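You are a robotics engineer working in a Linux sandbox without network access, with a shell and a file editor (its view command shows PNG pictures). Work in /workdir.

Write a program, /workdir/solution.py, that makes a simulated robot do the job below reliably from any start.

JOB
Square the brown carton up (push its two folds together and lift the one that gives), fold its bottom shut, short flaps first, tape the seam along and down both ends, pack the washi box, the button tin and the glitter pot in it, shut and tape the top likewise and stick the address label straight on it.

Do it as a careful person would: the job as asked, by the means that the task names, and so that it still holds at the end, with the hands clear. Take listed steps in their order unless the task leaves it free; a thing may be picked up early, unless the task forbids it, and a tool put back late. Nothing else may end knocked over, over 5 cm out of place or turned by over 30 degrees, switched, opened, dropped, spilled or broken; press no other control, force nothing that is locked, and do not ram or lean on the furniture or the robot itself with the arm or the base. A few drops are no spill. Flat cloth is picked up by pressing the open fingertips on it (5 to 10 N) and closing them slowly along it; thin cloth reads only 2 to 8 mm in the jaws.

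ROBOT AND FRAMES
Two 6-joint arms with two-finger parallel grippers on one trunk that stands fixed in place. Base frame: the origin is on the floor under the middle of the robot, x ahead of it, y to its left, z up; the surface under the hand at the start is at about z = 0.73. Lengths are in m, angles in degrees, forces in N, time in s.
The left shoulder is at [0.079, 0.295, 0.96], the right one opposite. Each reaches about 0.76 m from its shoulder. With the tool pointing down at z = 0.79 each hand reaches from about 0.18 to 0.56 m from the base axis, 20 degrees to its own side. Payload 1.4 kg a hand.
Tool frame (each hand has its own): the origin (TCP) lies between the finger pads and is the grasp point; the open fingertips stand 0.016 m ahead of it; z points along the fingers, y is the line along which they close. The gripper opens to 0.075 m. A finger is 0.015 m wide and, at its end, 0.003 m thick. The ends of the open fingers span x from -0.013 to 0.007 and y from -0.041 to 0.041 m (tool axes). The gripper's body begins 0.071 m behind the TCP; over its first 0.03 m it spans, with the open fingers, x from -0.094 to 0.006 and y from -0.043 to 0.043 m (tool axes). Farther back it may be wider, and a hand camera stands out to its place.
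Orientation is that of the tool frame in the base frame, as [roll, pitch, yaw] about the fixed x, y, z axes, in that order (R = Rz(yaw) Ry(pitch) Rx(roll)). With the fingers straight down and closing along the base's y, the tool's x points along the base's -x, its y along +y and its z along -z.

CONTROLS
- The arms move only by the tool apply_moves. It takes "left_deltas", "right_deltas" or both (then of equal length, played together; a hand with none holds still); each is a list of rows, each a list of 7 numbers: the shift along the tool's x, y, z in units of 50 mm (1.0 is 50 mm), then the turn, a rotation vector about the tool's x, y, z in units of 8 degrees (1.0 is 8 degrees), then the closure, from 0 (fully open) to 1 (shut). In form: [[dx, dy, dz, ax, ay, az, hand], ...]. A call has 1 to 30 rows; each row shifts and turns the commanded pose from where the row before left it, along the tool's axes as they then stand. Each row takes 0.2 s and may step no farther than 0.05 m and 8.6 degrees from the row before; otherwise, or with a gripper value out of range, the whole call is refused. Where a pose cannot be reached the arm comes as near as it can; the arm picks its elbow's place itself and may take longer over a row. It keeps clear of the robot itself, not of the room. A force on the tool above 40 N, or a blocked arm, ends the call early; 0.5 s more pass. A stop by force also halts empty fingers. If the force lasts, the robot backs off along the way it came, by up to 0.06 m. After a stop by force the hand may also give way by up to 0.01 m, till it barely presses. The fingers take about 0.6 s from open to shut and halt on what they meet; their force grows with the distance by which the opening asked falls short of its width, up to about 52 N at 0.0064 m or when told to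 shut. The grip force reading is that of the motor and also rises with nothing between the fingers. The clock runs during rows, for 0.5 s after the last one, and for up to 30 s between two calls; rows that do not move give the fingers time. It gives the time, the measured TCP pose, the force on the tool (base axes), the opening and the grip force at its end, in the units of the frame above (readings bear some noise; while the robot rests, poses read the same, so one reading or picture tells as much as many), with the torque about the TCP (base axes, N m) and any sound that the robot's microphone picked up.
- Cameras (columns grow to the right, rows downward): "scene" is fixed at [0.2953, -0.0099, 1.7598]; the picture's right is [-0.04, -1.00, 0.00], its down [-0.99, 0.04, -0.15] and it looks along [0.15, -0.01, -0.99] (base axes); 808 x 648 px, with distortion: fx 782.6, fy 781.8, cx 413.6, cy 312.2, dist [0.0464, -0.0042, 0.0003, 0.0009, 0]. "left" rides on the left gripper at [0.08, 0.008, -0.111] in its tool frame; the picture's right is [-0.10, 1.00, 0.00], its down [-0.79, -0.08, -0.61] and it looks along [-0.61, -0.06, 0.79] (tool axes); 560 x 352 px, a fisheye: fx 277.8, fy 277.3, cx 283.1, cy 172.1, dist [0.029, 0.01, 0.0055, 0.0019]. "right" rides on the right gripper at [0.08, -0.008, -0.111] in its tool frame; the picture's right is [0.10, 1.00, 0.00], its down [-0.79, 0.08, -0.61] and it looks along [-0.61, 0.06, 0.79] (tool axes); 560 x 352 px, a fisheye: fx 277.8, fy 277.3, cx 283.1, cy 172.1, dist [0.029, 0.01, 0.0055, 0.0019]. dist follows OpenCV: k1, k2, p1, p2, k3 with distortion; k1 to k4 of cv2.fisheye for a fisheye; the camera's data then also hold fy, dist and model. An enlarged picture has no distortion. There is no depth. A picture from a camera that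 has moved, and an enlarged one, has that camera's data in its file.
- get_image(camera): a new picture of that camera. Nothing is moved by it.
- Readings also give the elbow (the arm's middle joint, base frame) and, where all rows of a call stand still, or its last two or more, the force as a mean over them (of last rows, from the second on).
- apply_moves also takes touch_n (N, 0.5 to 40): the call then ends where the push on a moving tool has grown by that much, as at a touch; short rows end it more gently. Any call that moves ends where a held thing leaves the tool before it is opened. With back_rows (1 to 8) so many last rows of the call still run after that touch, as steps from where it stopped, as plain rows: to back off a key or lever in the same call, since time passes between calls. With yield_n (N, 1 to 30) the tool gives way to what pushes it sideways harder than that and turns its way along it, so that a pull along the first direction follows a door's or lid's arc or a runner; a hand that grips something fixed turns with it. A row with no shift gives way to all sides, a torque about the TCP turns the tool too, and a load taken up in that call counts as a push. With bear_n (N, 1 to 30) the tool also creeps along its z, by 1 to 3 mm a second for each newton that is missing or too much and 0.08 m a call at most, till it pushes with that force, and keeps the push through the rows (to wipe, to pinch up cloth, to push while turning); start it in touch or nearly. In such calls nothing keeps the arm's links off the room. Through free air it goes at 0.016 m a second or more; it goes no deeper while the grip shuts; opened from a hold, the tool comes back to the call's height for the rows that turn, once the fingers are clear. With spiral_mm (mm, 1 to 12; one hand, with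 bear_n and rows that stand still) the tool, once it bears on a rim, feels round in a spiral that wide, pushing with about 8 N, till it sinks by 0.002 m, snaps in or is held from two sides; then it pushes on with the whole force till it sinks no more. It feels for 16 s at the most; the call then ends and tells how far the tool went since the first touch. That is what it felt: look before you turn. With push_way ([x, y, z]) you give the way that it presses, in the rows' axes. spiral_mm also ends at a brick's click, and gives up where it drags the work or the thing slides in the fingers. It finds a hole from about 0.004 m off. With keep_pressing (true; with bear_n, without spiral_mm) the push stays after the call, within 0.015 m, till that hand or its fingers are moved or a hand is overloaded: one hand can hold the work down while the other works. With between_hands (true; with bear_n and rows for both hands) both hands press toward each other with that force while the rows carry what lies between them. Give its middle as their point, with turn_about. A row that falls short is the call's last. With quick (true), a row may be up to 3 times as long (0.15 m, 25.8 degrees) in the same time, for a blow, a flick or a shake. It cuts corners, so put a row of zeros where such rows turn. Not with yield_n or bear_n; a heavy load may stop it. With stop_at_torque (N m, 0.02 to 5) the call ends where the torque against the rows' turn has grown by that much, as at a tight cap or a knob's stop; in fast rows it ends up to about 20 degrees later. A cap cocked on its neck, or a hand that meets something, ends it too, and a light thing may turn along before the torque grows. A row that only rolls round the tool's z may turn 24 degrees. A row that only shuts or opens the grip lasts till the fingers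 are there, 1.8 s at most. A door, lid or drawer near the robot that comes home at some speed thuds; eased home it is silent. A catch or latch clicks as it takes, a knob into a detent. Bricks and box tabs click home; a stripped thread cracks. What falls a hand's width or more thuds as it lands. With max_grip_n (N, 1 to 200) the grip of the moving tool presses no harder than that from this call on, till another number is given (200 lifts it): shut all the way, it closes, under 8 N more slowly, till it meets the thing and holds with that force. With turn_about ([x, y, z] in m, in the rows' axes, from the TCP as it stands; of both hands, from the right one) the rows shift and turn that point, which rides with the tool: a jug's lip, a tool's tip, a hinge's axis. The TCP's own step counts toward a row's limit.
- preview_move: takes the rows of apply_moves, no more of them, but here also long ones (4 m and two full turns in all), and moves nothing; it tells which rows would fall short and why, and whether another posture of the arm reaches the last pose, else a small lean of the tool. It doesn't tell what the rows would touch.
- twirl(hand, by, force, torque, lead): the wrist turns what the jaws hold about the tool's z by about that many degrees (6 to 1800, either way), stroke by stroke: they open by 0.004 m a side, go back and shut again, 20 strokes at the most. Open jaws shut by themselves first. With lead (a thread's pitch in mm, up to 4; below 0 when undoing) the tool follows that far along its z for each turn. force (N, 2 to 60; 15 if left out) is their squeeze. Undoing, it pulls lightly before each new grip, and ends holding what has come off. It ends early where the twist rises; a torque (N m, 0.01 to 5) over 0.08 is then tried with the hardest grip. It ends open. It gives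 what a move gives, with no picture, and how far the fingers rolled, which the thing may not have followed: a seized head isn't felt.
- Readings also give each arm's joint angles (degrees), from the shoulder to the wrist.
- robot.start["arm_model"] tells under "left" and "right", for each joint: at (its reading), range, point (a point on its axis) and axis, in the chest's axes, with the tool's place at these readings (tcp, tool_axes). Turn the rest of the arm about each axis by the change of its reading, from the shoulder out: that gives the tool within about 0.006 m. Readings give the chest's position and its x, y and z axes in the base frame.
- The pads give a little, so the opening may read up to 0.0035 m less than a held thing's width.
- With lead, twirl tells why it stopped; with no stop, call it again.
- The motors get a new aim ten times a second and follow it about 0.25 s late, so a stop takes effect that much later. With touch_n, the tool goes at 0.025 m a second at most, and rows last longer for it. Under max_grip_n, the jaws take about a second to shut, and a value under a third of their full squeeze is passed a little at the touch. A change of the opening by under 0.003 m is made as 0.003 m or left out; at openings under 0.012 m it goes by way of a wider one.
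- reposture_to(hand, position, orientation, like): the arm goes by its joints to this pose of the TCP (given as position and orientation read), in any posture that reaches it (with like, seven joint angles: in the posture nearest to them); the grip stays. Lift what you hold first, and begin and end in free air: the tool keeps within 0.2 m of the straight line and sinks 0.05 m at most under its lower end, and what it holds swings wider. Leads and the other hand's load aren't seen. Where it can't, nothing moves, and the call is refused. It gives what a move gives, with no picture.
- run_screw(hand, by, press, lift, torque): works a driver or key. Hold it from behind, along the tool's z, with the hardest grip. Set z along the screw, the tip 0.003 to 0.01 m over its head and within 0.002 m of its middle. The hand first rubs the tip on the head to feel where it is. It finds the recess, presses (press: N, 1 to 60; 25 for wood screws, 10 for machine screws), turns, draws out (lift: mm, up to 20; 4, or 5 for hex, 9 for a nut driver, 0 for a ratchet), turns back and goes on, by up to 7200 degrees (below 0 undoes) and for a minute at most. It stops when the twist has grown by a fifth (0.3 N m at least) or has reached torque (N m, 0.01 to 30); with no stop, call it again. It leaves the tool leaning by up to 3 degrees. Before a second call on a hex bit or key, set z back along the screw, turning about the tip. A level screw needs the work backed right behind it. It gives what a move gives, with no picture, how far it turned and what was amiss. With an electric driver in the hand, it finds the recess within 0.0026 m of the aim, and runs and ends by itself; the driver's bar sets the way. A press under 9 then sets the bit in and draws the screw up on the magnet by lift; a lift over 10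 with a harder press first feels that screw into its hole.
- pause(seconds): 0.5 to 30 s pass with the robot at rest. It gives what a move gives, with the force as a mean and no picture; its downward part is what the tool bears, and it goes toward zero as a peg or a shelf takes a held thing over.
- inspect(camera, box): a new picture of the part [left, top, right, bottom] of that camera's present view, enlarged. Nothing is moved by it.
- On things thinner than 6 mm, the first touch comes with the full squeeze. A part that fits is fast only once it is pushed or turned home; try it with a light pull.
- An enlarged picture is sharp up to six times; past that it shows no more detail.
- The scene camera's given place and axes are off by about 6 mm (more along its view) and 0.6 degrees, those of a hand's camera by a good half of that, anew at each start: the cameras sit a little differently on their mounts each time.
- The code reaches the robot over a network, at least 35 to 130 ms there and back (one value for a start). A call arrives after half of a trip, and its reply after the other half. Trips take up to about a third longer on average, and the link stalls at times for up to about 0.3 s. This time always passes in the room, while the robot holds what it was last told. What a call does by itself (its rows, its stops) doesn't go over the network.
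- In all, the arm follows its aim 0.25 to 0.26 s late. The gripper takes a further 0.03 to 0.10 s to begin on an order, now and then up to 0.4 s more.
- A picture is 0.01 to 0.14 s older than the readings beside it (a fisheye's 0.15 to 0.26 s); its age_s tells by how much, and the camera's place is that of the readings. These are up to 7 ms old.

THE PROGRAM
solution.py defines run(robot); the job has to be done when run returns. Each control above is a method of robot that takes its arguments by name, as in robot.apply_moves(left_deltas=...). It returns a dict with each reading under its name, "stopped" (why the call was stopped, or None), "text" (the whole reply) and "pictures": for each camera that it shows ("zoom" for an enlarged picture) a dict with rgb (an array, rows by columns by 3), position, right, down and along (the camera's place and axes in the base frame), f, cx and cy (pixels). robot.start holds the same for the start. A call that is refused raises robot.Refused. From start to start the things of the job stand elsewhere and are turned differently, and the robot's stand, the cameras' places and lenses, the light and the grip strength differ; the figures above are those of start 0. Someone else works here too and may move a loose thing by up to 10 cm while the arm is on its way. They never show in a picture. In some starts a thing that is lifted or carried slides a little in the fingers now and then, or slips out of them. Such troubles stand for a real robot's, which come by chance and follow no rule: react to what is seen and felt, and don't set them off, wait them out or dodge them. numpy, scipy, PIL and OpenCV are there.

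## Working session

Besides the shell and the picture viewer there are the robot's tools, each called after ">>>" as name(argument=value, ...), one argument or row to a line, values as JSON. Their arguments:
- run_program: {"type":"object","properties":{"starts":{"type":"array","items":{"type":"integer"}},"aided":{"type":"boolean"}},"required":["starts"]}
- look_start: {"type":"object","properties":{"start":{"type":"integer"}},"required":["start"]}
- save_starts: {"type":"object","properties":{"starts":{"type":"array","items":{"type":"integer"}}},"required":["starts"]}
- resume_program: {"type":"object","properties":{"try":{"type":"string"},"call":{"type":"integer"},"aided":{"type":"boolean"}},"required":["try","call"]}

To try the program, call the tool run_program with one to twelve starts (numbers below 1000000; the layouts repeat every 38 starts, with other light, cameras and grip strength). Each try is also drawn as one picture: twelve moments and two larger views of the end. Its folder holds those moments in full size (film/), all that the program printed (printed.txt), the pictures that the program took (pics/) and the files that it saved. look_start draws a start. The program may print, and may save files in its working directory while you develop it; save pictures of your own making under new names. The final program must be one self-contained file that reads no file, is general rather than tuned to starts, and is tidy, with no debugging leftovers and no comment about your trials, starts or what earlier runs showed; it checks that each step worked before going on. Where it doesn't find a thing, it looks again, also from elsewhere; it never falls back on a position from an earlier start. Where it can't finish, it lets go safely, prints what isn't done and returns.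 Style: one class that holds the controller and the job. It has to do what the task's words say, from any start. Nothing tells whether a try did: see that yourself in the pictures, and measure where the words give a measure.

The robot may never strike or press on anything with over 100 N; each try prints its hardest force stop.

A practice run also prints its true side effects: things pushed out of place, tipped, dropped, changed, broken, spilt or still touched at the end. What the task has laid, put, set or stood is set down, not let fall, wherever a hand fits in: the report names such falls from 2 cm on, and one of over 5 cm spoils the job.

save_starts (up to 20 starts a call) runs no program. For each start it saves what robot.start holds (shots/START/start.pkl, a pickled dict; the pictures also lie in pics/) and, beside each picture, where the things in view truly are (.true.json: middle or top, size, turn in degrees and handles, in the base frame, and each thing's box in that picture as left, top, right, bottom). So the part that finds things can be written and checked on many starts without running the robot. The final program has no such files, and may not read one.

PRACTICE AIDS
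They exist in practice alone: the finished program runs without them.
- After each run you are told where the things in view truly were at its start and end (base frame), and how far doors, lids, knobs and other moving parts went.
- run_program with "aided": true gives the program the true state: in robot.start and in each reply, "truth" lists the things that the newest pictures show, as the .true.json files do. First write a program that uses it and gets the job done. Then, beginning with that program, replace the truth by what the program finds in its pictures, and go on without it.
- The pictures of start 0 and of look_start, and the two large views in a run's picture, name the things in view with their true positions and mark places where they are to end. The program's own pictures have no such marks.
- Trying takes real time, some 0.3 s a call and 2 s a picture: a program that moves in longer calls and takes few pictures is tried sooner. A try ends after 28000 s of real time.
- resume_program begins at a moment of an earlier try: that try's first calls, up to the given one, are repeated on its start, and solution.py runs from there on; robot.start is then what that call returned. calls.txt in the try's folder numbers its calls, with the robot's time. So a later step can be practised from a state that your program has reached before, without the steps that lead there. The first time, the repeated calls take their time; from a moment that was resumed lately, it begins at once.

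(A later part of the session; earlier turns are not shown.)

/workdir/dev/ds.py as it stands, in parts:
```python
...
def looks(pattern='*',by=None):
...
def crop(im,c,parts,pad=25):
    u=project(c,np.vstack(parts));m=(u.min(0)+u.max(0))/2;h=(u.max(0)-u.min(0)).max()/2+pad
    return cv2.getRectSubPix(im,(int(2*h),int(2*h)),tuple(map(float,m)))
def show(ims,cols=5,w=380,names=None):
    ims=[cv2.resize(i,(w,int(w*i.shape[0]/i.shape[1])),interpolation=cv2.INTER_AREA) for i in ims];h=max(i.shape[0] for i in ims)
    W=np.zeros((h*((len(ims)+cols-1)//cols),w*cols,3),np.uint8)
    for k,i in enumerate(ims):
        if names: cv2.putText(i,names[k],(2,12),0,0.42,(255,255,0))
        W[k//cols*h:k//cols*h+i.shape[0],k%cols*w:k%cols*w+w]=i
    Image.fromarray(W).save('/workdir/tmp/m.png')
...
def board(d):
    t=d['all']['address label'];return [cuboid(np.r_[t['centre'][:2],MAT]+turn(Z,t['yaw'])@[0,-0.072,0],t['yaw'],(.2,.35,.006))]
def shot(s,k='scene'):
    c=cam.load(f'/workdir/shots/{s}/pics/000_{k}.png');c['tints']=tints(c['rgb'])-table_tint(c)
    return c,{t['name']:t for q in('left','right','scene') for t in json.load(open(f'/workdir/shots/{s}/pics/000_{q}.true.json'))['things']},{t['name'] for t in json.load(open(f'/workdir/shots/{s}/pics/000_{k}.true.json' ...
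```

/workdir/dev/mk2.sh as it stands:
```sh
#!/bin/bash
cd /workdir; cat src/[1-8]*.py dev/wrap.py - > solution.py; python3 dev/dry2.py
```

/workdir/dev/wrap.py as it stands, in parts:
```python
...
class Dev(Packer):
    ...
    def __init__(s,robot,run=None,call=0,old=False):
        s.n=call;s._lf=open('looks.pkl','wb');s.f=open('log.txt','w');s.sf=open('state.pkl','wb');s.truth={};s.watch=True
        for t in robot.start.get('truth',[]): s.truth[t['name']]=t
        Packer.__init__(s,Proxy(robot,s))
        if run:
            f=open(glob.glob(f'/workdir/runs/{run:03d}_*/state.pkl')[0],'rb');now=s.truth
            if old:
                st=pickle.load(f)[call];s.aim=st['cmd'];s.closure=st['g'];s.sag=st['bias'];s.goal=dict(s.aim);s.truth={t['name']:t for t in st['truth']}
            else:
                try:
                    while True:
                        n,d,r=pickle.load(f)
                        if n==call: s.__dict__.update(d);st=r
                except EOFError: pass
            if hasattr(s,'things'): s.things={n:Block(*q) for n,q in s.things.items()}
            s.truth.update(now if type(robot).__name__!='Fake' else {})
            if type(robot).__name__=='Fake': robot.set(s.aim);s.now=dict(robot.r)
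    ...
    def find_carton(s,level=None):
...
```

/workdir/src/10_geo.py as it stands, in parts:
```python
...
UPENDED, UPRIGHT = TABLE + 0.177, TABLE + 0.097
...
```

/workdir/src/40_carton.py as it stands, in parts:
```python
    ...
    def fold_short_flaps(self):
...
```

View /workdir/tmp/m.png

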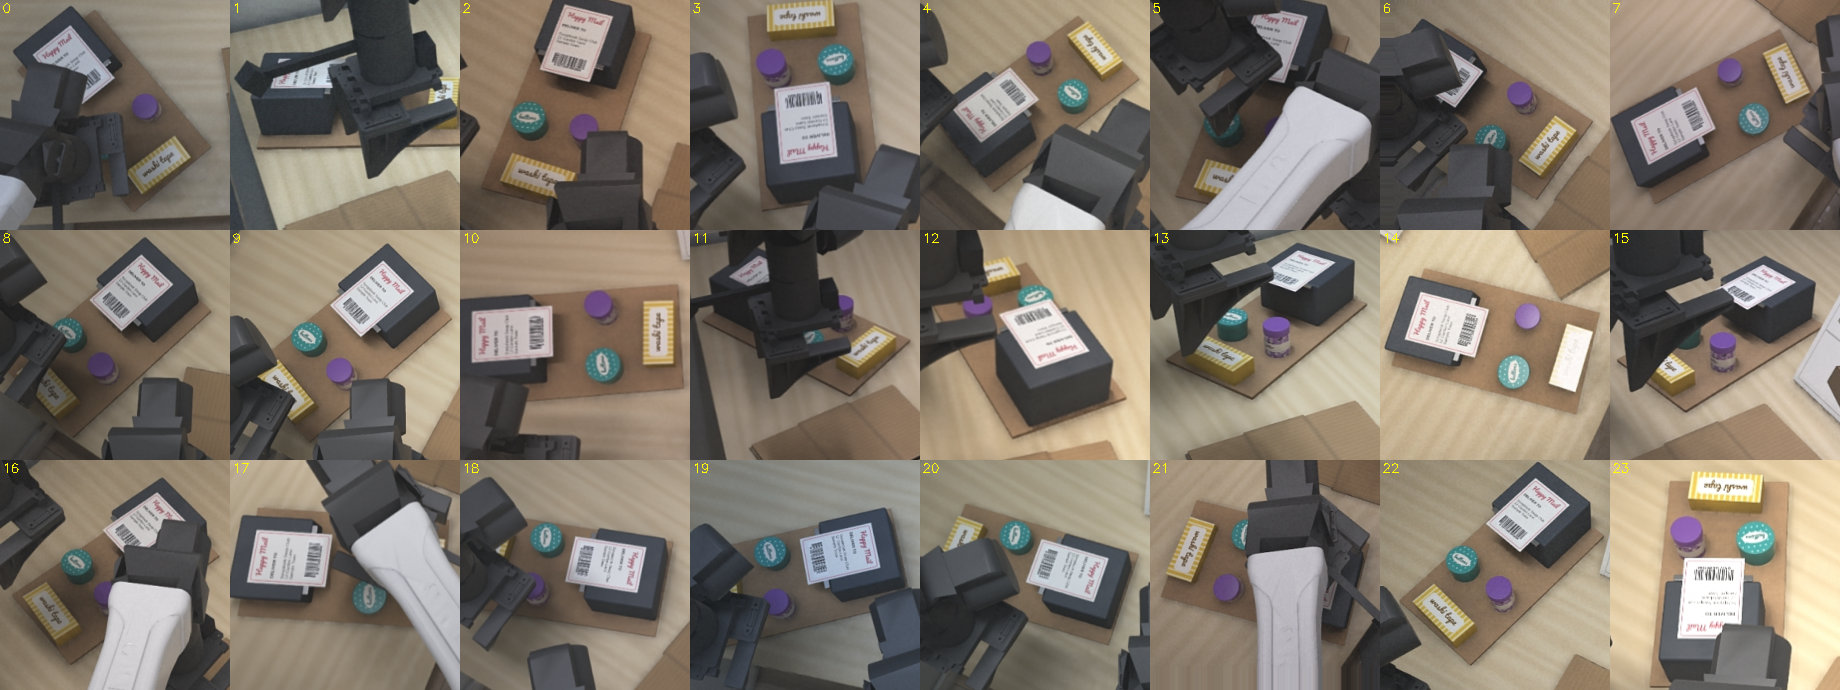

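```bash
cd /workdir && cat > tmp/b.py <<'E'
exec(open('/workdir/dev/ds.py').read())
ims=[];N=[]
def maps(c,P,name):
    a,b,l=cv2.split(c['tints'])
    for v in(None,-a/0.5,(a-b)/0.8,(b-2*a)/0.6,(a+b)/0.8+0.4):
        im=c['rgb'] if v is None else cv2.applyColorMap(np.uint8(np.clip(v,0,1)*255),cv2.COLORMAP_TURBO)[...,::-1].copy()
        ims.append(crop(im,c,P,0) if P is not None else im[:,104:456].copy());N.append(name)
for s in(14,23,13,22):
    c,T,V=shot(s);maps(c,board({'all':T}),str(s))
for r in('077_start5','077_start22'):
    for d in list(looks(r,'find_gun sight_gun'))[:2]: maps(d['camera'],None,d['name'])
for s in(22,5):
    c,T,V=shot(s,'left');maps(c,None,str(s))
show(ims,10,190,N)
E
python3 tmp/b.py
```

```text
(no output)
```

View /workdir/tmp/m.png

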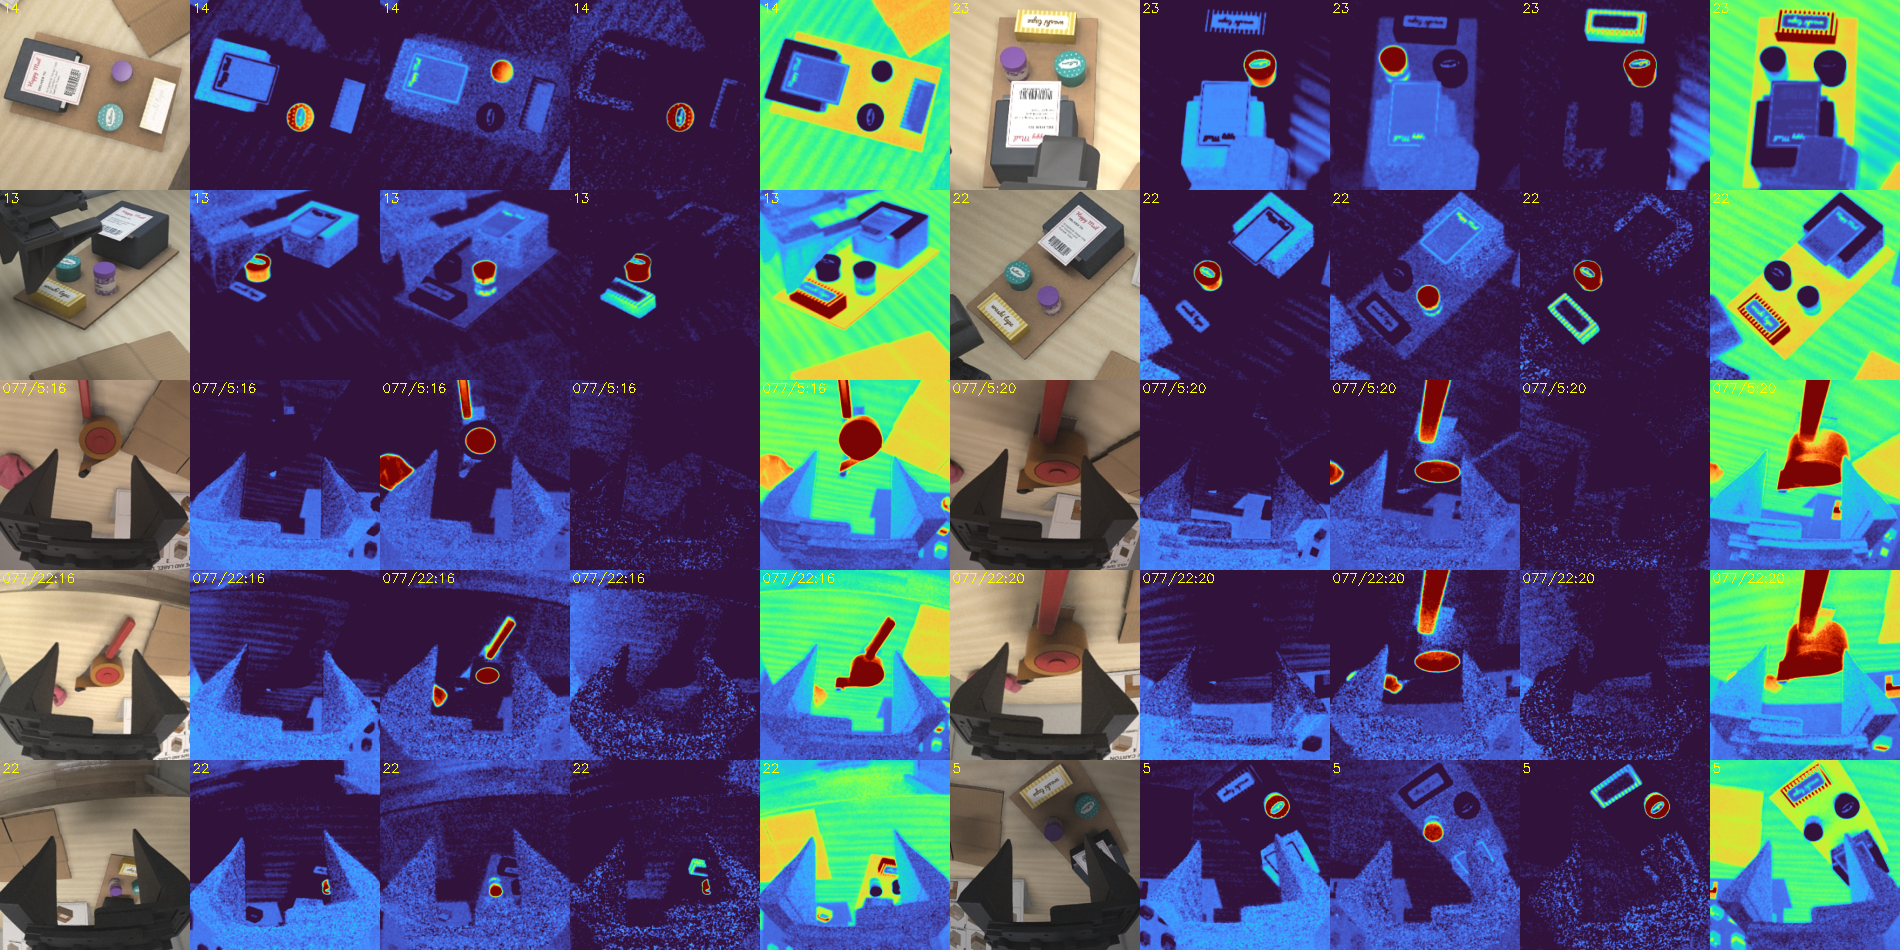

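```bash
cd /workdir && cat > tmp/b.py <<'E'
exec(open('/workdir/dev/ds.py').read())
ims=[];N=[]
for r in('077_start5','076_start13','077_start0'):
    for d in list(looks(r,'show_fingertips'))[1:3]+list(looks(r,'roller_offset peek'))[:2]: ims.append(d['camera']['rgb']);N.append(d['name'])
show(ims,4,400,N)
E
python3 tmp/b.py; sed 's/\[ */[/g; s/  */ /g' runs/077_start5/log.txt | awk '$1>=127 && $1<=148' | grep -E "hold_down|tape_half"| cut -c1-150;sed 's/\[ */[/g; s/  */ /g' runs/077_start0/log.txt | grep -E "hold_down|tape_half"| cut -c1-150
```

```text
127 259 hold_down:tr l [384 -107 971] e [1 -1 0] [0 0 0] F [4 -4 1] o 75 m 52 
128 262 hold_down:mo l [385 -106 907] e [2 0 -4] [0 -1 0] F [-5 6 22] o 74 m 59 
136 274 tape_half:sh r [341 -634 908] e [3 -4 -4] [-1 0 -1] F [1 0 -7] o 22 m 21 
137 279 tape_half:sw r [449 -355 961] e [-8 5 0] [2 2 -1] F [3 -3 -2] o 22 m 31 
138 280 tape_half:mo r [435 -322 852] e [-12 5 3] [1 2 1] F [0 -1 -1] o 22 m 34 
139 281 tape_half:tr r [449 -327 849] e [1 0 0] [0 -1 0] F [0 -1 -2] o 22 m 35 
141 284 tape_half:mo r [438 -277 853] e [-3 15 4] [2 -1 3] F [4 -11 -3] o 22 m 29 
142 288 tape_half:mo r [438 -269 928] e [-2 24 9] [4 -1 2] F [2 -5 -6] o 22 m 31 heard:rip, rip
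143 291 tape_half:mo r [429 -304 888] e [-6 -31 -35] [-6 2 -2] F [3 -2 -3] o 22 m 47 heard:snap
144 296 tape_half:mo r [423 -270 876] e [26 -122 -47] [-22 -4 -4] F [7 -13 -1] o 22 m 51 
145 299 tape_half:mo r [420 -194 1030] e [10 -2 -1] [0 -2 -1] F [-2 2 -8] o 22 m 55 heard:rip, snap
146 301 tape_half:mo r [471 -365 1012] e [11 -6 1] [-1 -1 -2] F [-4 5 -9] o 22 m 33 
147 303 tape_half:mo l [390 -112 1014] e [8 -6 3] [-2 -2 0] F [0 0 -2] o 75 m 43 
128 256 hold_down:sw l [449 -77 1011] e [-2 5 0] [1 1 1] F [-6 4 -4] o 75 m 21 
129 257 hold_down:mo l [450 -79 967] e [-1 4 -4] [1 1 1] F [7 -5 2] o 75 m 42 
130 258 hold_down:tr l [451 -82 970] e [0 0 -1] [0 0 0] F [-1 0 -2] o 75 m 42 
131 261 hold_down:mo l [452 -80 907] e [2 2 -4] [1 0 0] F [-3 6 22] o 74 m 51 
139 272 tape_half:sh r [422 -641 907] e [4 -8 -5] [-2 -1 0] F [0 -1 -7] o 22 m 16 
140 277 tape_half:sw r [513 -332 956] e [-9 6 -5] [2 2 -1] F [2 -2 -3] o 22 m 39 
141 279 tape_half:mo r [496 -300 845] e [-16 5 -4] [1 2 1] F [-1 0 -3] o 22 m 42 
142 280 tape_half:tr r [514 -306 849] e [2 -1 0] [0 -1 0] F [-1 -1 -3] o 22 m 43 
144 283 tape_half:mo r [507 -262 854] e [5 9 5] [1 -2 2] F [6 -12 -3] o 22 m 36 
145 286 tape_half:mo r [479 -219 941] e [-23 52 22] [9 3 4] F [-1 2 -6] o 22 m 38 heard:rip, rip
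146 289 tape_half:mo r [486 -238 919] e [-11 14 -4] [3 3 1] F [2 -1 8] o 22 m 53 
147 294 tape_half:mo r [472 -130 919] e [10 -4 -4] [-1 -1 0] F [4 -3 8] o 22 m 62 heard:rip, rip, rip
148 297 tape_half:mo r [489 -173 1034] e [14 -3 3] [0 -2 -1] F [-4 1 -9] o 22 m 61 heard:snap
149 299 tape_half:mo r [535 -343 1013] e [13 -5 2] [-1 -2 -2] F [-6 4 -10] o 22 m 29 
150 301 tape_half:mo l [456 -87 1017] e [5 -5 6] [-1 -2 -1] F [0 0 1] o 75 m 22 
```

View /workdir/tmp/m.png

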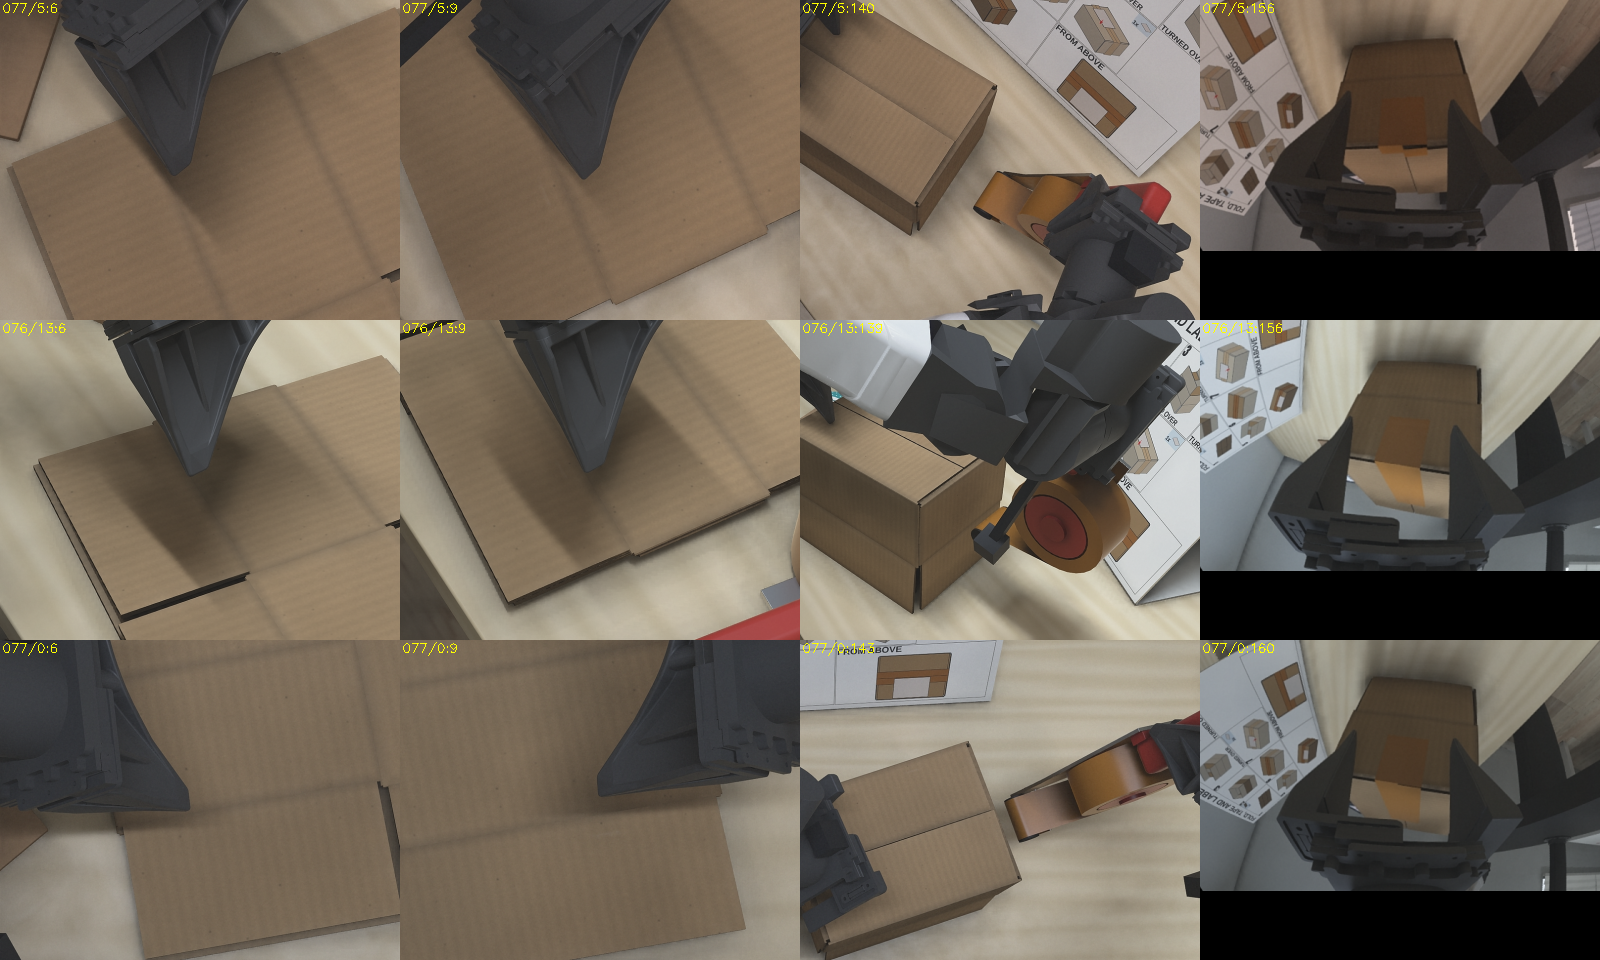

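```bash
cd /workdir && for r in 051 052 053 054; do echo == $r; sed 's/\[ */[/g; s/  */ /g' runs/${r}_start22/log.txt | head -22 | cut -c1-110; done
```

```text
== 051
 59 80 run:mo r [470 -228 892] e [5 -3 -2] [-2 0 0] F [-6 1 1] o 0 m 27 
 wall 96 B [0,-999,1,0] T [0,-999,0,0] [0.424,-0.136,0.813] -90.0 0
 60 81 run:mo r [474 -240 941] e [9 -4 -3] [-2 -1 -1] F [1 1 -2] o 0 m 14 
 wall 75 B [0,-999,1,0] T [0,-999,0,0] [0.424,-0.136,0.813] -90.0 0
 61 83 park:sw l [334 327 999] e [4 -3 -1] [-1 0 1] F [3 0 2] o 0 m 22 
 61 83 park:sw r [335 -500 1000] e [5 0 0] [1 0 -1] F [4 -4 2] o 0 m 11 
 wall 72 B [0,-999,1,0] T [0,-999,0,0] [0.424,-0.136,0.813] -90.0 0
 62 get_image scene
 63 86 stand_up:sw r [314 -185 983] e [-4 -1 -4] [1 2 0] F [2 3 2] o 75 m 44 
 wall 72 B [0,0,1,0] T [0,0,0,0] [0.424,-0.136,0.813] -90.0 0
 64 88 stand_up:mo r [323 -188 884] e [-6 -4 -3] [-1 1 -1] F [0 1 2] o 75 m 29 
 65 88 stand_up:tr r [329 -183 887] e [1 1 -1] [0 0 0] F [-1 -1 0] o 75 m 29 
 66 90 stand_up:mo r [380 -183 888] e [2 1 1] [1 -1 0] F [-4 -2 0] o 75 m 35 
 67 92 stand_up:mo r [395 -180 927] e [5 4 0] [1 -1 0] F [0 1 -4] o 38 m 43 
 wall 72 B [0,0,1,-1] T [0,0,0,0] [0.442,-0.135,0.838] -89.0 9
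 68 94 stand_up:gr r [395 -181 930] e [5 3 3] [1 -1 0] F [-3 -2 0] o 12 m 43 
 wall 71 B [0,0,1,-6] T [0,0,0,0] [0.448,-0.133,0.839] -90.0 11
 69 101 stand_up:mo r [519 -128 963] e [12 4 13] [1 -4 -1] F [-4 0 10] o 4 m 17 
 wall 74 B [0,-4,1,24] T [0,-2,-1,12] [0.448,-0.103,0.908] -75.0 102
 70 102 stand_up:gr r [513 -129 954] e [6 3 5] [1 -1 0] F [-2 1 2] o 38 m 17 
 wall 74 B [0,-1,1,6] T [-1,-2,-1,2] [0.413,-0.113,0.907] -75.0 95
 71 103 stand_up:sh r [504 -131 1006] e [8 4 3] [1 -2 0] F [-6 -3 -4] o 38 m 4 
== 052
 59 pause 20
 60 100 run:mo r [469 -226 891] e [4 -1 -3] [-1 0 -1] F [-3 1 0] o 0 m 27 
 wall 98 B [0,0,1,0] T [0,0,0,0] [0.421,-0.125,0.813] -89.0 0
 61 102 run:mo r [475 -240 943] e [10 -4 -1] [-1 -1 0] F [-3 1 -1] o 0 m 14 
 wall 94 B [0,0,1,0] T [0,0,0,0] [0.421,-0.125,0.813] -89.0 0
 62 pause 2
 63 105 run:sh r [470 -239 945] e [5 -3 0] [-1 0 0] F [-3 1 -2] o 0 m 14 
 wall 93 B [0,0,1,0] T [0,0,0,0] [0.421,-0.125,0.813] -89.0 0
 64 pause 2
 65 108 run:sh r [470 -239 945] e [5 -3 -1] [-1 0 0] F [4 -1 1] o 0 m 14 
 66 pause 2
 67 112 run:sh r [470 -239 945] e [5 -3 -2] [-1 0 0] F [4 0 1] o 0 m 14 
== 053
 62 104 park:sw l [334 327 999] e [4 -3 -1] [-1 0 1] F [4 1 2] o 0 m 22 
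 62 104 park:sw r [335 -499 1000] e [5 1 0] [1 0 -1] F [3 -4 2] o 0 m 11 
 wall 93 B [0,0,1,0] T [0,0,0,0] [0.421,-0.125,0.813] -89.0 0
 63 get_image scene
 64 107 stand_up:sw r [315 -132 990] e [-3 1 -4] [0 2 0] F [1 3 1] o 75 m 41 
 65 109 stand_up:mo r [324 -134 892] e [-4 -2 -3] [0 1 -1] F [-1 1 2] o 75 m 39 
 66 110 stand_up:tr r [329 -132 894] e [0 0 -1] [0 0 0] F [1 2 0] o 75 m 39 
 67 111 stand_up:mo r [379 -133 895] e [1 -2 0] [0 0 -1] F [-3 -2 0] o 75 m 45 
 68 113 stand_up:mo r [394 -130 932] e [4 1 -1] [1 -1 0] F [-1 1 -2] o 38 m 52 
 wall 91 B [0,0,1,-1] T [0,0,1,0] [0.421,-0.125,0.813] -91.0 8
 69 115 stand_up:gr r [394 -130 935] e [5 1 1] [1 -1 0] F [-2 0 0] o 13 m 52 
 wall 91 B [0,0,1,-6] T [0,0,5,0] [0.421,-0.125,0.813] -90.0 10
 70 122 stand_up:mo r [509 -135 969] e [2 -3 20] [0 -4 0] F [-4 0 9] o 3 m 17 
 wall 81 B [0,0,1,15] T [0,0,5,3] [0.44,-0.127,0.901] -74.0 90
 71 123 stand_up:mo r [523 -131 966] e [16 1 17] [1 -5 0] F [-4 0 14] o 3 m 17 
 wall 81 B [0,0,1,17] T [0,0,5,13] [0.456,-0.123,0.9] -74.0 91
 72 124 stand_up:gr r [511 -132 952] e [4 0 3] [0 -1 0] F [-7 -3 -3] o 37 m 17 
 wall 81 B [0,0,1,2] T [0,0,5,0] [0.433,-0.129,0.901] -74.0 90
 73 125 stand_up:sh r [506 -133 1005] e [10 2 2] [1 -2 0] F [-7 -2 -2] o 37 m 3 
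True
 74 128 park:sw l [332 328 999] e [2 -2 -1] [-1 0 0] F [3 2 2] o 0 m 22 
 74 128 park:sw r [324 -502 997] e [-6 -2 -3] [-1 1 1] F [2 -4 2] o 37 m 11 
== 054
 62 104 park:sw l [333 327 999] e [3 -3 -1] [-1 0 1] F [4 0 2] o 0 m 22 
 62 104 park:sw r [335 -499 1000] e [5 1 0] [1 0 -1] F [3 -4 2] o 0 m 11 
 wall 93 B [0,0,1,0] T [0,0,0,0] [0.421,-0.125,0.813] -89.0 0
 63 get_image scene
 64 108 stand_up:sw r [314 -133 992] e [-1 0 -6] [0 2 0] F [0 3 1] o 75 m 35 
 65 109 stand_up:mo r [312 -136 898] e [-3 -3 -5] [-1 1 0] F [0 0 3] o 75 m 23 
 66 110 stand_up:tr r [315 -129 901] e [0 3 -1] [1 0 0] F [0 2 0] o 75 m 23 
 67 111 stand_up:mo r [386 -133 898] e [0 -1 0] [1 -1 -1] F [-2 -2 1] o 75 m 27 
 68 116 stand_up:gr r [392 -128 910] e [7 3 12] [2 -3 -1] F [-1 -1 3] o 6 m 27 
 wall 93 B [0,0,1,-16] T [0,0,3,0] [0.421,-0.125,0.813] -90.0 3
 69 123 stand_up:mo r [483 -149 969] e [-29 1 26] [1 -1 -1] F [-6 -3 -3] o 3 m 8 
 wall 86 B [0,0,1,-2] T [0,0,3,0] [0.408,-0.138,0.913] -90.0 80
 70 124 stand_up:mo r [513 -150 948] e [1 0 4] [1 -1 -1] F [-7 -2 -4] o 3 m 7 
 wall 86 B [0,0,1,6] T [0,0,3,0] [0.435,-0.138,0.903] -90.0 88
 71 125 stand_up:gr r [513 -150 948] e [1 0 5] [0 -1 -1] F [-1 0 0] o 37 m 7 
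 wall 86 B [0,0,1,0] T [0,0,3,0] [0.436,-0.138,0.901] -90.0 90
 72 126 stand_up:sh r [506 -145 1006] e [3 5 -2] [1 0 1] F [0 1 -2] o 37 m 7 
True
 73 129 park:sw l [332 328 999] e [2 -2 -1] [-1 0 0] F [3 0 2] o 0 m 22 
 73 129 park:sw r [327 -503 996] e [-3 -3 -4] [-1 1 1] F [2 -4 2] o 37 m 11 
 wall 86 B [0,0,1,0] T [0,0,1,0] [0.436,-0.138,0.901] -90.0 90
 74 get_image scene
```

```bash
cd /workdir && for r in 054 055 056 057 058 059 060 070 071; do echo == $r; sed 's/\[ */[/g; s/  */ /g; s/-999/?/g' runs/${r}_start22/log.txt | grep -A1 -E "spread|fold_shor" | grep -v '^--' | head -16 | cut -c1-100 | awk '/spread/&&!/:th/{next} /fold_shor:(sw|mo|tr)/{next} {print}'; done
```

```text
== 054
 76 135 through:mo l [380 -107 963] e [-6 1 -4] [1 1 -1] F [7 -4 1] o 0 m 34 
 81 147 through:mo l [442 -80 873] e [6 -7 5] [-2 -1 1] F [3 -4 4] o 0 m 57 
== 055
== 056
== 057
== 058
== 059
== 060
== 070
339 629 through:mo l [375 -131 889] e [-5 1 2] [1 1 -1] F [-1 1 2] o 0 m 54 
346 646 through:mo l [414 -104 802] e [9 -14 13] [-3 -3 0] F [-3 -2 8] o 0 m 69 
== 071
```

```bash
cd /workdir && dev/mk2.sh <<'E' | tail -2
def run(robot):
    b=Dev(robot,'077_start22',90);b.fold_short_flaps()
E
sed -i "s|glob.glob(f'/workdir/runs/{run:03d}_\*/state.pkl')\[0\]|glob.glob(f'/workdir/runs/{run}/state.pkl')[0]|" dev/wrap.py; dev/mk2.sh <<'E' | tail -2
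def run(robot):
    b=Dev(robot,'077_start22',90);b.fold_short_flaps()
E
```

```text
Traceback (most recent call last):
  File "/workdir/dev/dry2.py", line 49, in <module>
    f=Fake();S.run(f);print('dry ok',f.n,'calls',round(f.r['clock']),'s')
             ~~~~~^^^
  File "/workdir/solution.py", line 1340, in run
    b=Dev(robot,'077_start22',90);b.fold_short_flaps()
  File "/workdir/dev/dry2.py", line 9, in init
    i0(s,*a,**k);s.n0=s.n;DEV.append(s)
    ~~^^^^^^^^^^
  File "/workdir/solution.py", line 1193, in __init__
    f=open(glob.glob(f'/workdir/runs/{run:03d}_*/state.pkl')[0],'rb');now=s.truth
                                     ^^^^^^^^^
ValueError: Unknown format code 'd' for object of type 'str'
Traceback (most recent call last):
  File "/workdir/dev/dry2.py", line 49, in <module>
    f=Fake();S.run(f);print('dry ok',f.n,'calls',round(f.r['clock']),'s')
             ~~~~~^^^
  File "/workdir/solution.py", line 1340, in run
    b=Dev(robot,'077_start22',90);b.fold_short_flaps()
                                  ~~~~~~~~~~~~~~~~~~^^
  File "/workdir/solution.py", line 711, in fold_short_flaps
    self.swing(**station(-30, 0.11))
                 ~~~~~~~^^^^^^^^^^^
  File "/workdir/solution.py", line 707, in station
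    return {hand: tip(self.at(0, SIDE[hand] * (0.111 - radius * sin(angle)), radius * cos(angle)),
                      ~~~~~~~^^^^^^^^^^^^^^^^^^^^^^^^^^^^^^^^^^^^^^^^^^^^^^^^^^^^^^^^^^^^^^^^^^^^
  File "/workdir/solution.py", line 691, in at
    return self.rim + turn(Z, self.yaw) @ [across, along, up]
           ^^^^^^^^
AttributeError: 'Dev' object has no attribute 'rim'. Did you mean: 'aim'?
```

>>> resume_program(
  try="077_start22",
  call=90,
  aided=true,
)

```text
start 22: the program crashed; ended at 157 s after 0 calls; force stops 0; side effects: none; picture: runs/079_start22/film.png
truly, at the start (base frame, m): brown carton middle [0.484, -0.094, 0.732], turned -91.0 degrees; washi box middle [0.57, 0.227, 0.75], turned -108.0 degrees; brown carton inside top [0.442, -0.094, 0.813], turned -91.0 degrees; button tin middle [0.664, 0.248, 0.752], turned -95.0 degrees; glitter pot middle [0.641, 0.162, 0.761], turned -105.0 degrees; address label middle [0.765, 0.175, 0.811], turned -105.0 degrees; brown carton left bottom flap middle [0.4, -0.063, 0.738], turned to 0.0 degrees (shut 90.0, open 0.0); brown carton front bottom flap middle [0.395, -0.093, 0.732], turned to 0.0 degrees (shut 90.0, open 0.0); brown carton back bottom flap middle [0.393, -0.253, 0.741], turned to 0.0 degrees (shut 90.0, open 0.0); brown carton left wall middle [0.485, -0.064, 0.738], turned to 2.0 degrees (shut 90.0, open 0.0); brown carton back wall middle [0.482, -0.254, 0.741], turned to 178.0 degrees (shut 90.0, open 0.0); brown carton left top flap middle [0.57, -0.065, 0.738], turned to 0.0 degrees (shut 90.0, open 0.0); brown carton front top flap middle [0.573, -0.095, 0.732], turned to 0.0 degrees (shut 90.0, open 0.0); brown carton back top flap middle [0.571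, -0.255, 0.741], turned to 0.0 degrees (shut 90.0, open 0.0)
truly, at the end (base frame, m): brown carton middle [0.378, -0.141, 0.859], turned -89.0 degrees; washi box middle [0.57, 0.227, 0.75], turned -108.0 degrees; brown carton inside top [0.46, -0.14, 0.901], turned -89.0 degrees; button tin middle [0.664, 0.248, 0.752], turned -95.0 degrees; glitter pot middle [0.641, 0.162, 0.761], turned -105.0 degrees; address label middle [0.765, 0.175, 0.811], turned -105.0 degrees; brown carton left bottom flap middle [0.459, -0.034, 0.944], turned to 0.0 degrees (shut 90.0, open 0.0); brown carton left wall middle [0.459, -0.034, 0.859], turned to 85.7 degrees (shut 90.0, open 0.0)
truly, parts that move: brown carton left bottom flap turns from 90 (shut) to 0 (open) degrees: 0 at the start, 0 to 0 on the way, 0 at the end; brown carton front bottom flap turns from 90 (shut) to 0 (open) degrees: 0 at the start, 0 to 0.9 on the way, 0.9 at the end; brown carton back bottom flap turns from 90 (shut) to 0 (open) degrees: 0 at the start, -19.3 to 9.2 on the way, 1 at the end; brown carton left wall turns from 90 (shut) to 0 (open) degrees: 2 at the start, 2 to 135 on the way, 85.7 at the end; brown carton back wall turns from 90 (shut) to 0 (open) degrees: 178 at the start, 45 to 178 on the way, 94.3 at the end; brown carton left top flap turns from 90 (shut) to 0 (open) degrees: 0 at the start, 0 to 0 on the way, 0 at the end; brown carton front top flap turns from 90 (shut) to 0 (open) degrees: 0 at the start, 0 to 2.2 on the way, 1.7 at the end; brown carton back top flap turns from 90 (shut) to 0 (open) degrees: 0 at the start, 0 to 0 on the way, 0 at the end
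Traceback (most recent call last):
  File "solution.py", line 1340, in run
    b=Dev(robot,'077_start22',90);b.fold_short_flaps()
                                  ~~~~~~~~~~~~~~~~~~^^
  File "solution.py", line 711, in fold_short_flaps
    self.swing(**station(-30, 0.11))
                 ~~~~~~~^^^^^^^^^^^
  File "solution.py", line 707, in station
    return {hand: tip(self.at(0, SIDE[hand] * (0.111 - radius * sin(angle)), radius * cos(angle)),
                      ~~~~~~~^^^^^^^^^^^^^^^^^^^^^^^^^^^^^^^^^^^^^^^^^^^^^^^^^^^^^^^^^^^^^^^^^^^^
  File "solution.py", line 691, in at
    return self.rim + turn(Z, self.yaw) @ [across, along, up]
           ^^^^^^^^
AttributeError: 'Dev' object has no attribute 'rim'. Did you mean: 'aim'?
```

```bash
cd /workdir && dev/mk2.sh <<'E' | tail -2
def run(robot):
    b=Dev(robot,'077_start22',90);b.find_carton(UPENDED);b.fold_short_flaps()
E
```

```text
dry ok 5 calls 13 s
```

>>> resume_program(
  try="077_start22",
  call=90,
  aided=true,
)

```text
start 22: the program crashed; ended at 157 s after 0 calls; force stops 0; side effects: none; picture: runs/080_start22/film.png
truly, at the start (base frame, m): brown carton middle [0.484, -0.094, 0.732], turned -91.0 degrees; washi box middle [0.57, 0.227, 0.75], turned -108.0 degrees; brown carton inside top [0.442, -0.094, 0.813], turned -91.0 degrees; button tin middle [0.664, 0.248, 0.752], turned -95.0 degrees; glitter pot middle [0.641, 0.162, 0.761], turned -105.0 degrees; address label middle [0.765, 0.175, 0.811], turned -105.0 degrees; brown carton left bottom flap middle [0.4, -0.063, 0.738], turned to 0.0 degrees (shut 90.0, open 0.0); brown carton front bottom flap middle [0.395, -0.093, 0.732], turned to 0.0 degrees (shut 90.0, open 0.0); brown carton back bottom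 flap middle [0.393, -0.253, 0.741], turned to 0.0 degrees (shut 90.0, open 0.0); brown carton left wall middle [0.485, -0.064, 0.738], turned to 2.0 degrees (shut 90.0, open 0.0); brown carton back wall middle [0.482, -0.254, 0.741], turned to 178.0 degrees (shut 90.0, open 0.0); brown carton left top flap middle [0.57, -0.065, 0.738], turned to 0.0 degrees (shut 90.0, open 0.0); brown carton front top flap middle [0.573, -0.095, 0.732], turned to 0.0 degrees (shut 90.0, open 0.0); brown carton back top flap middle [0.571, -0.255, 0.741], turned to 0.0 degrees (shut 90.0, open 0.0)
truly, at the end (base frame, m): brown carton middle [0.378, -0.141, 0.859], turned -89.0 degrees; washi box middle [0.57, 0.227, 0.75], turned -108.0 degrees; brown carton inside top [0.46, -0.14, 0.901], turned -89.0 degrees; button tin middle [0.664, 0.248, 0.752], turned -95.0 degrees; glitter pot middle [0.641, 0.162, 0.761], turned -105.0 degrees; address label middle [0.765, 0.175, 0.811], turned -105.0 degrees; brown carton left bottom flap middle [0.459, -0.034, 0.944], turned to 0.0 degrees (shut 90.0, open 0.0); brown carton left wall middle [0.459, -0.034, 0.859], turned to 85.7 degrees (shut 90.0, open 0.0)
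truly, parts that move: brown carton left bottom flap turns from 90 (shut) to 0 (open) degrees: 0 at the start, 0 to 0 on the way, 0 at the end; brown carton front bottom flap turns from 90 (shut) to 0 (open) degrees: 0 at the start, 0 to 0 on the way, 0 at the end; brown carton back bottom flap turns from 90 (shut) to 0 (open) degrees: 0 at the start, 0 to 0 on the way, 0 at the end; brown carton left wall turns from 90 (shut) to 0 (open) degrees: 2 at the start, 2 to 85.7 on the way, 85.7 at the end; brown carton back wall turns from 90 (shut) to 0 (open) degrees: 178 at the start, 178 to 178 on the way, 178 at the end; brown carton left top flap turns from 90 (shut) to 0 (open) degrees: 0 at the start, 0 to 0 on the way, 0 at the end; brown carton front top flap turns from 90 (shut) to 0 (open) degrees: 0 at the start, 0 to 0 on the way, 0 at the end; brown carton back top flap turns from 90 (shut) to 0 (open) degrees: 0 at the start, 0 to 0 on the way, 0 at the end
Traceback (most recent call last):
  File "solution.py", line 1340, in run
    b=Dev(robot,'077_start22',90);b.find_carton(UPENDED);b.fold_short_flaps()
                                  ~~~~~~~~~~~~~^^^^^^^^^
  File "solution.py", line 1257, in find_carton
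    s.level=level or s.level;s.park();s.look(np.r_[(s.rim if level is None else s.place-(0.15*Y if level==UPRIGHT else 0*Y))[:2],s.level-0.03])
                                      ~~~~~~^^^^^^^^^^^^^^^^^^^^^^^^^^^^^^^^^^^^^^^^^^^^^^^^^^^^^^^^^^^^^^^^^^^^^^^^^^^^^^^^^^^^^^^^^^^^^^^^^^^
  File "solution.py", line 491, in look
    camera = self.robot.start['pictures']['scene']
             ~~~~~~~~~~~~~~~~~~~~~~~~~~~~^^^^^^^^^
KeyError: 'scene'
```

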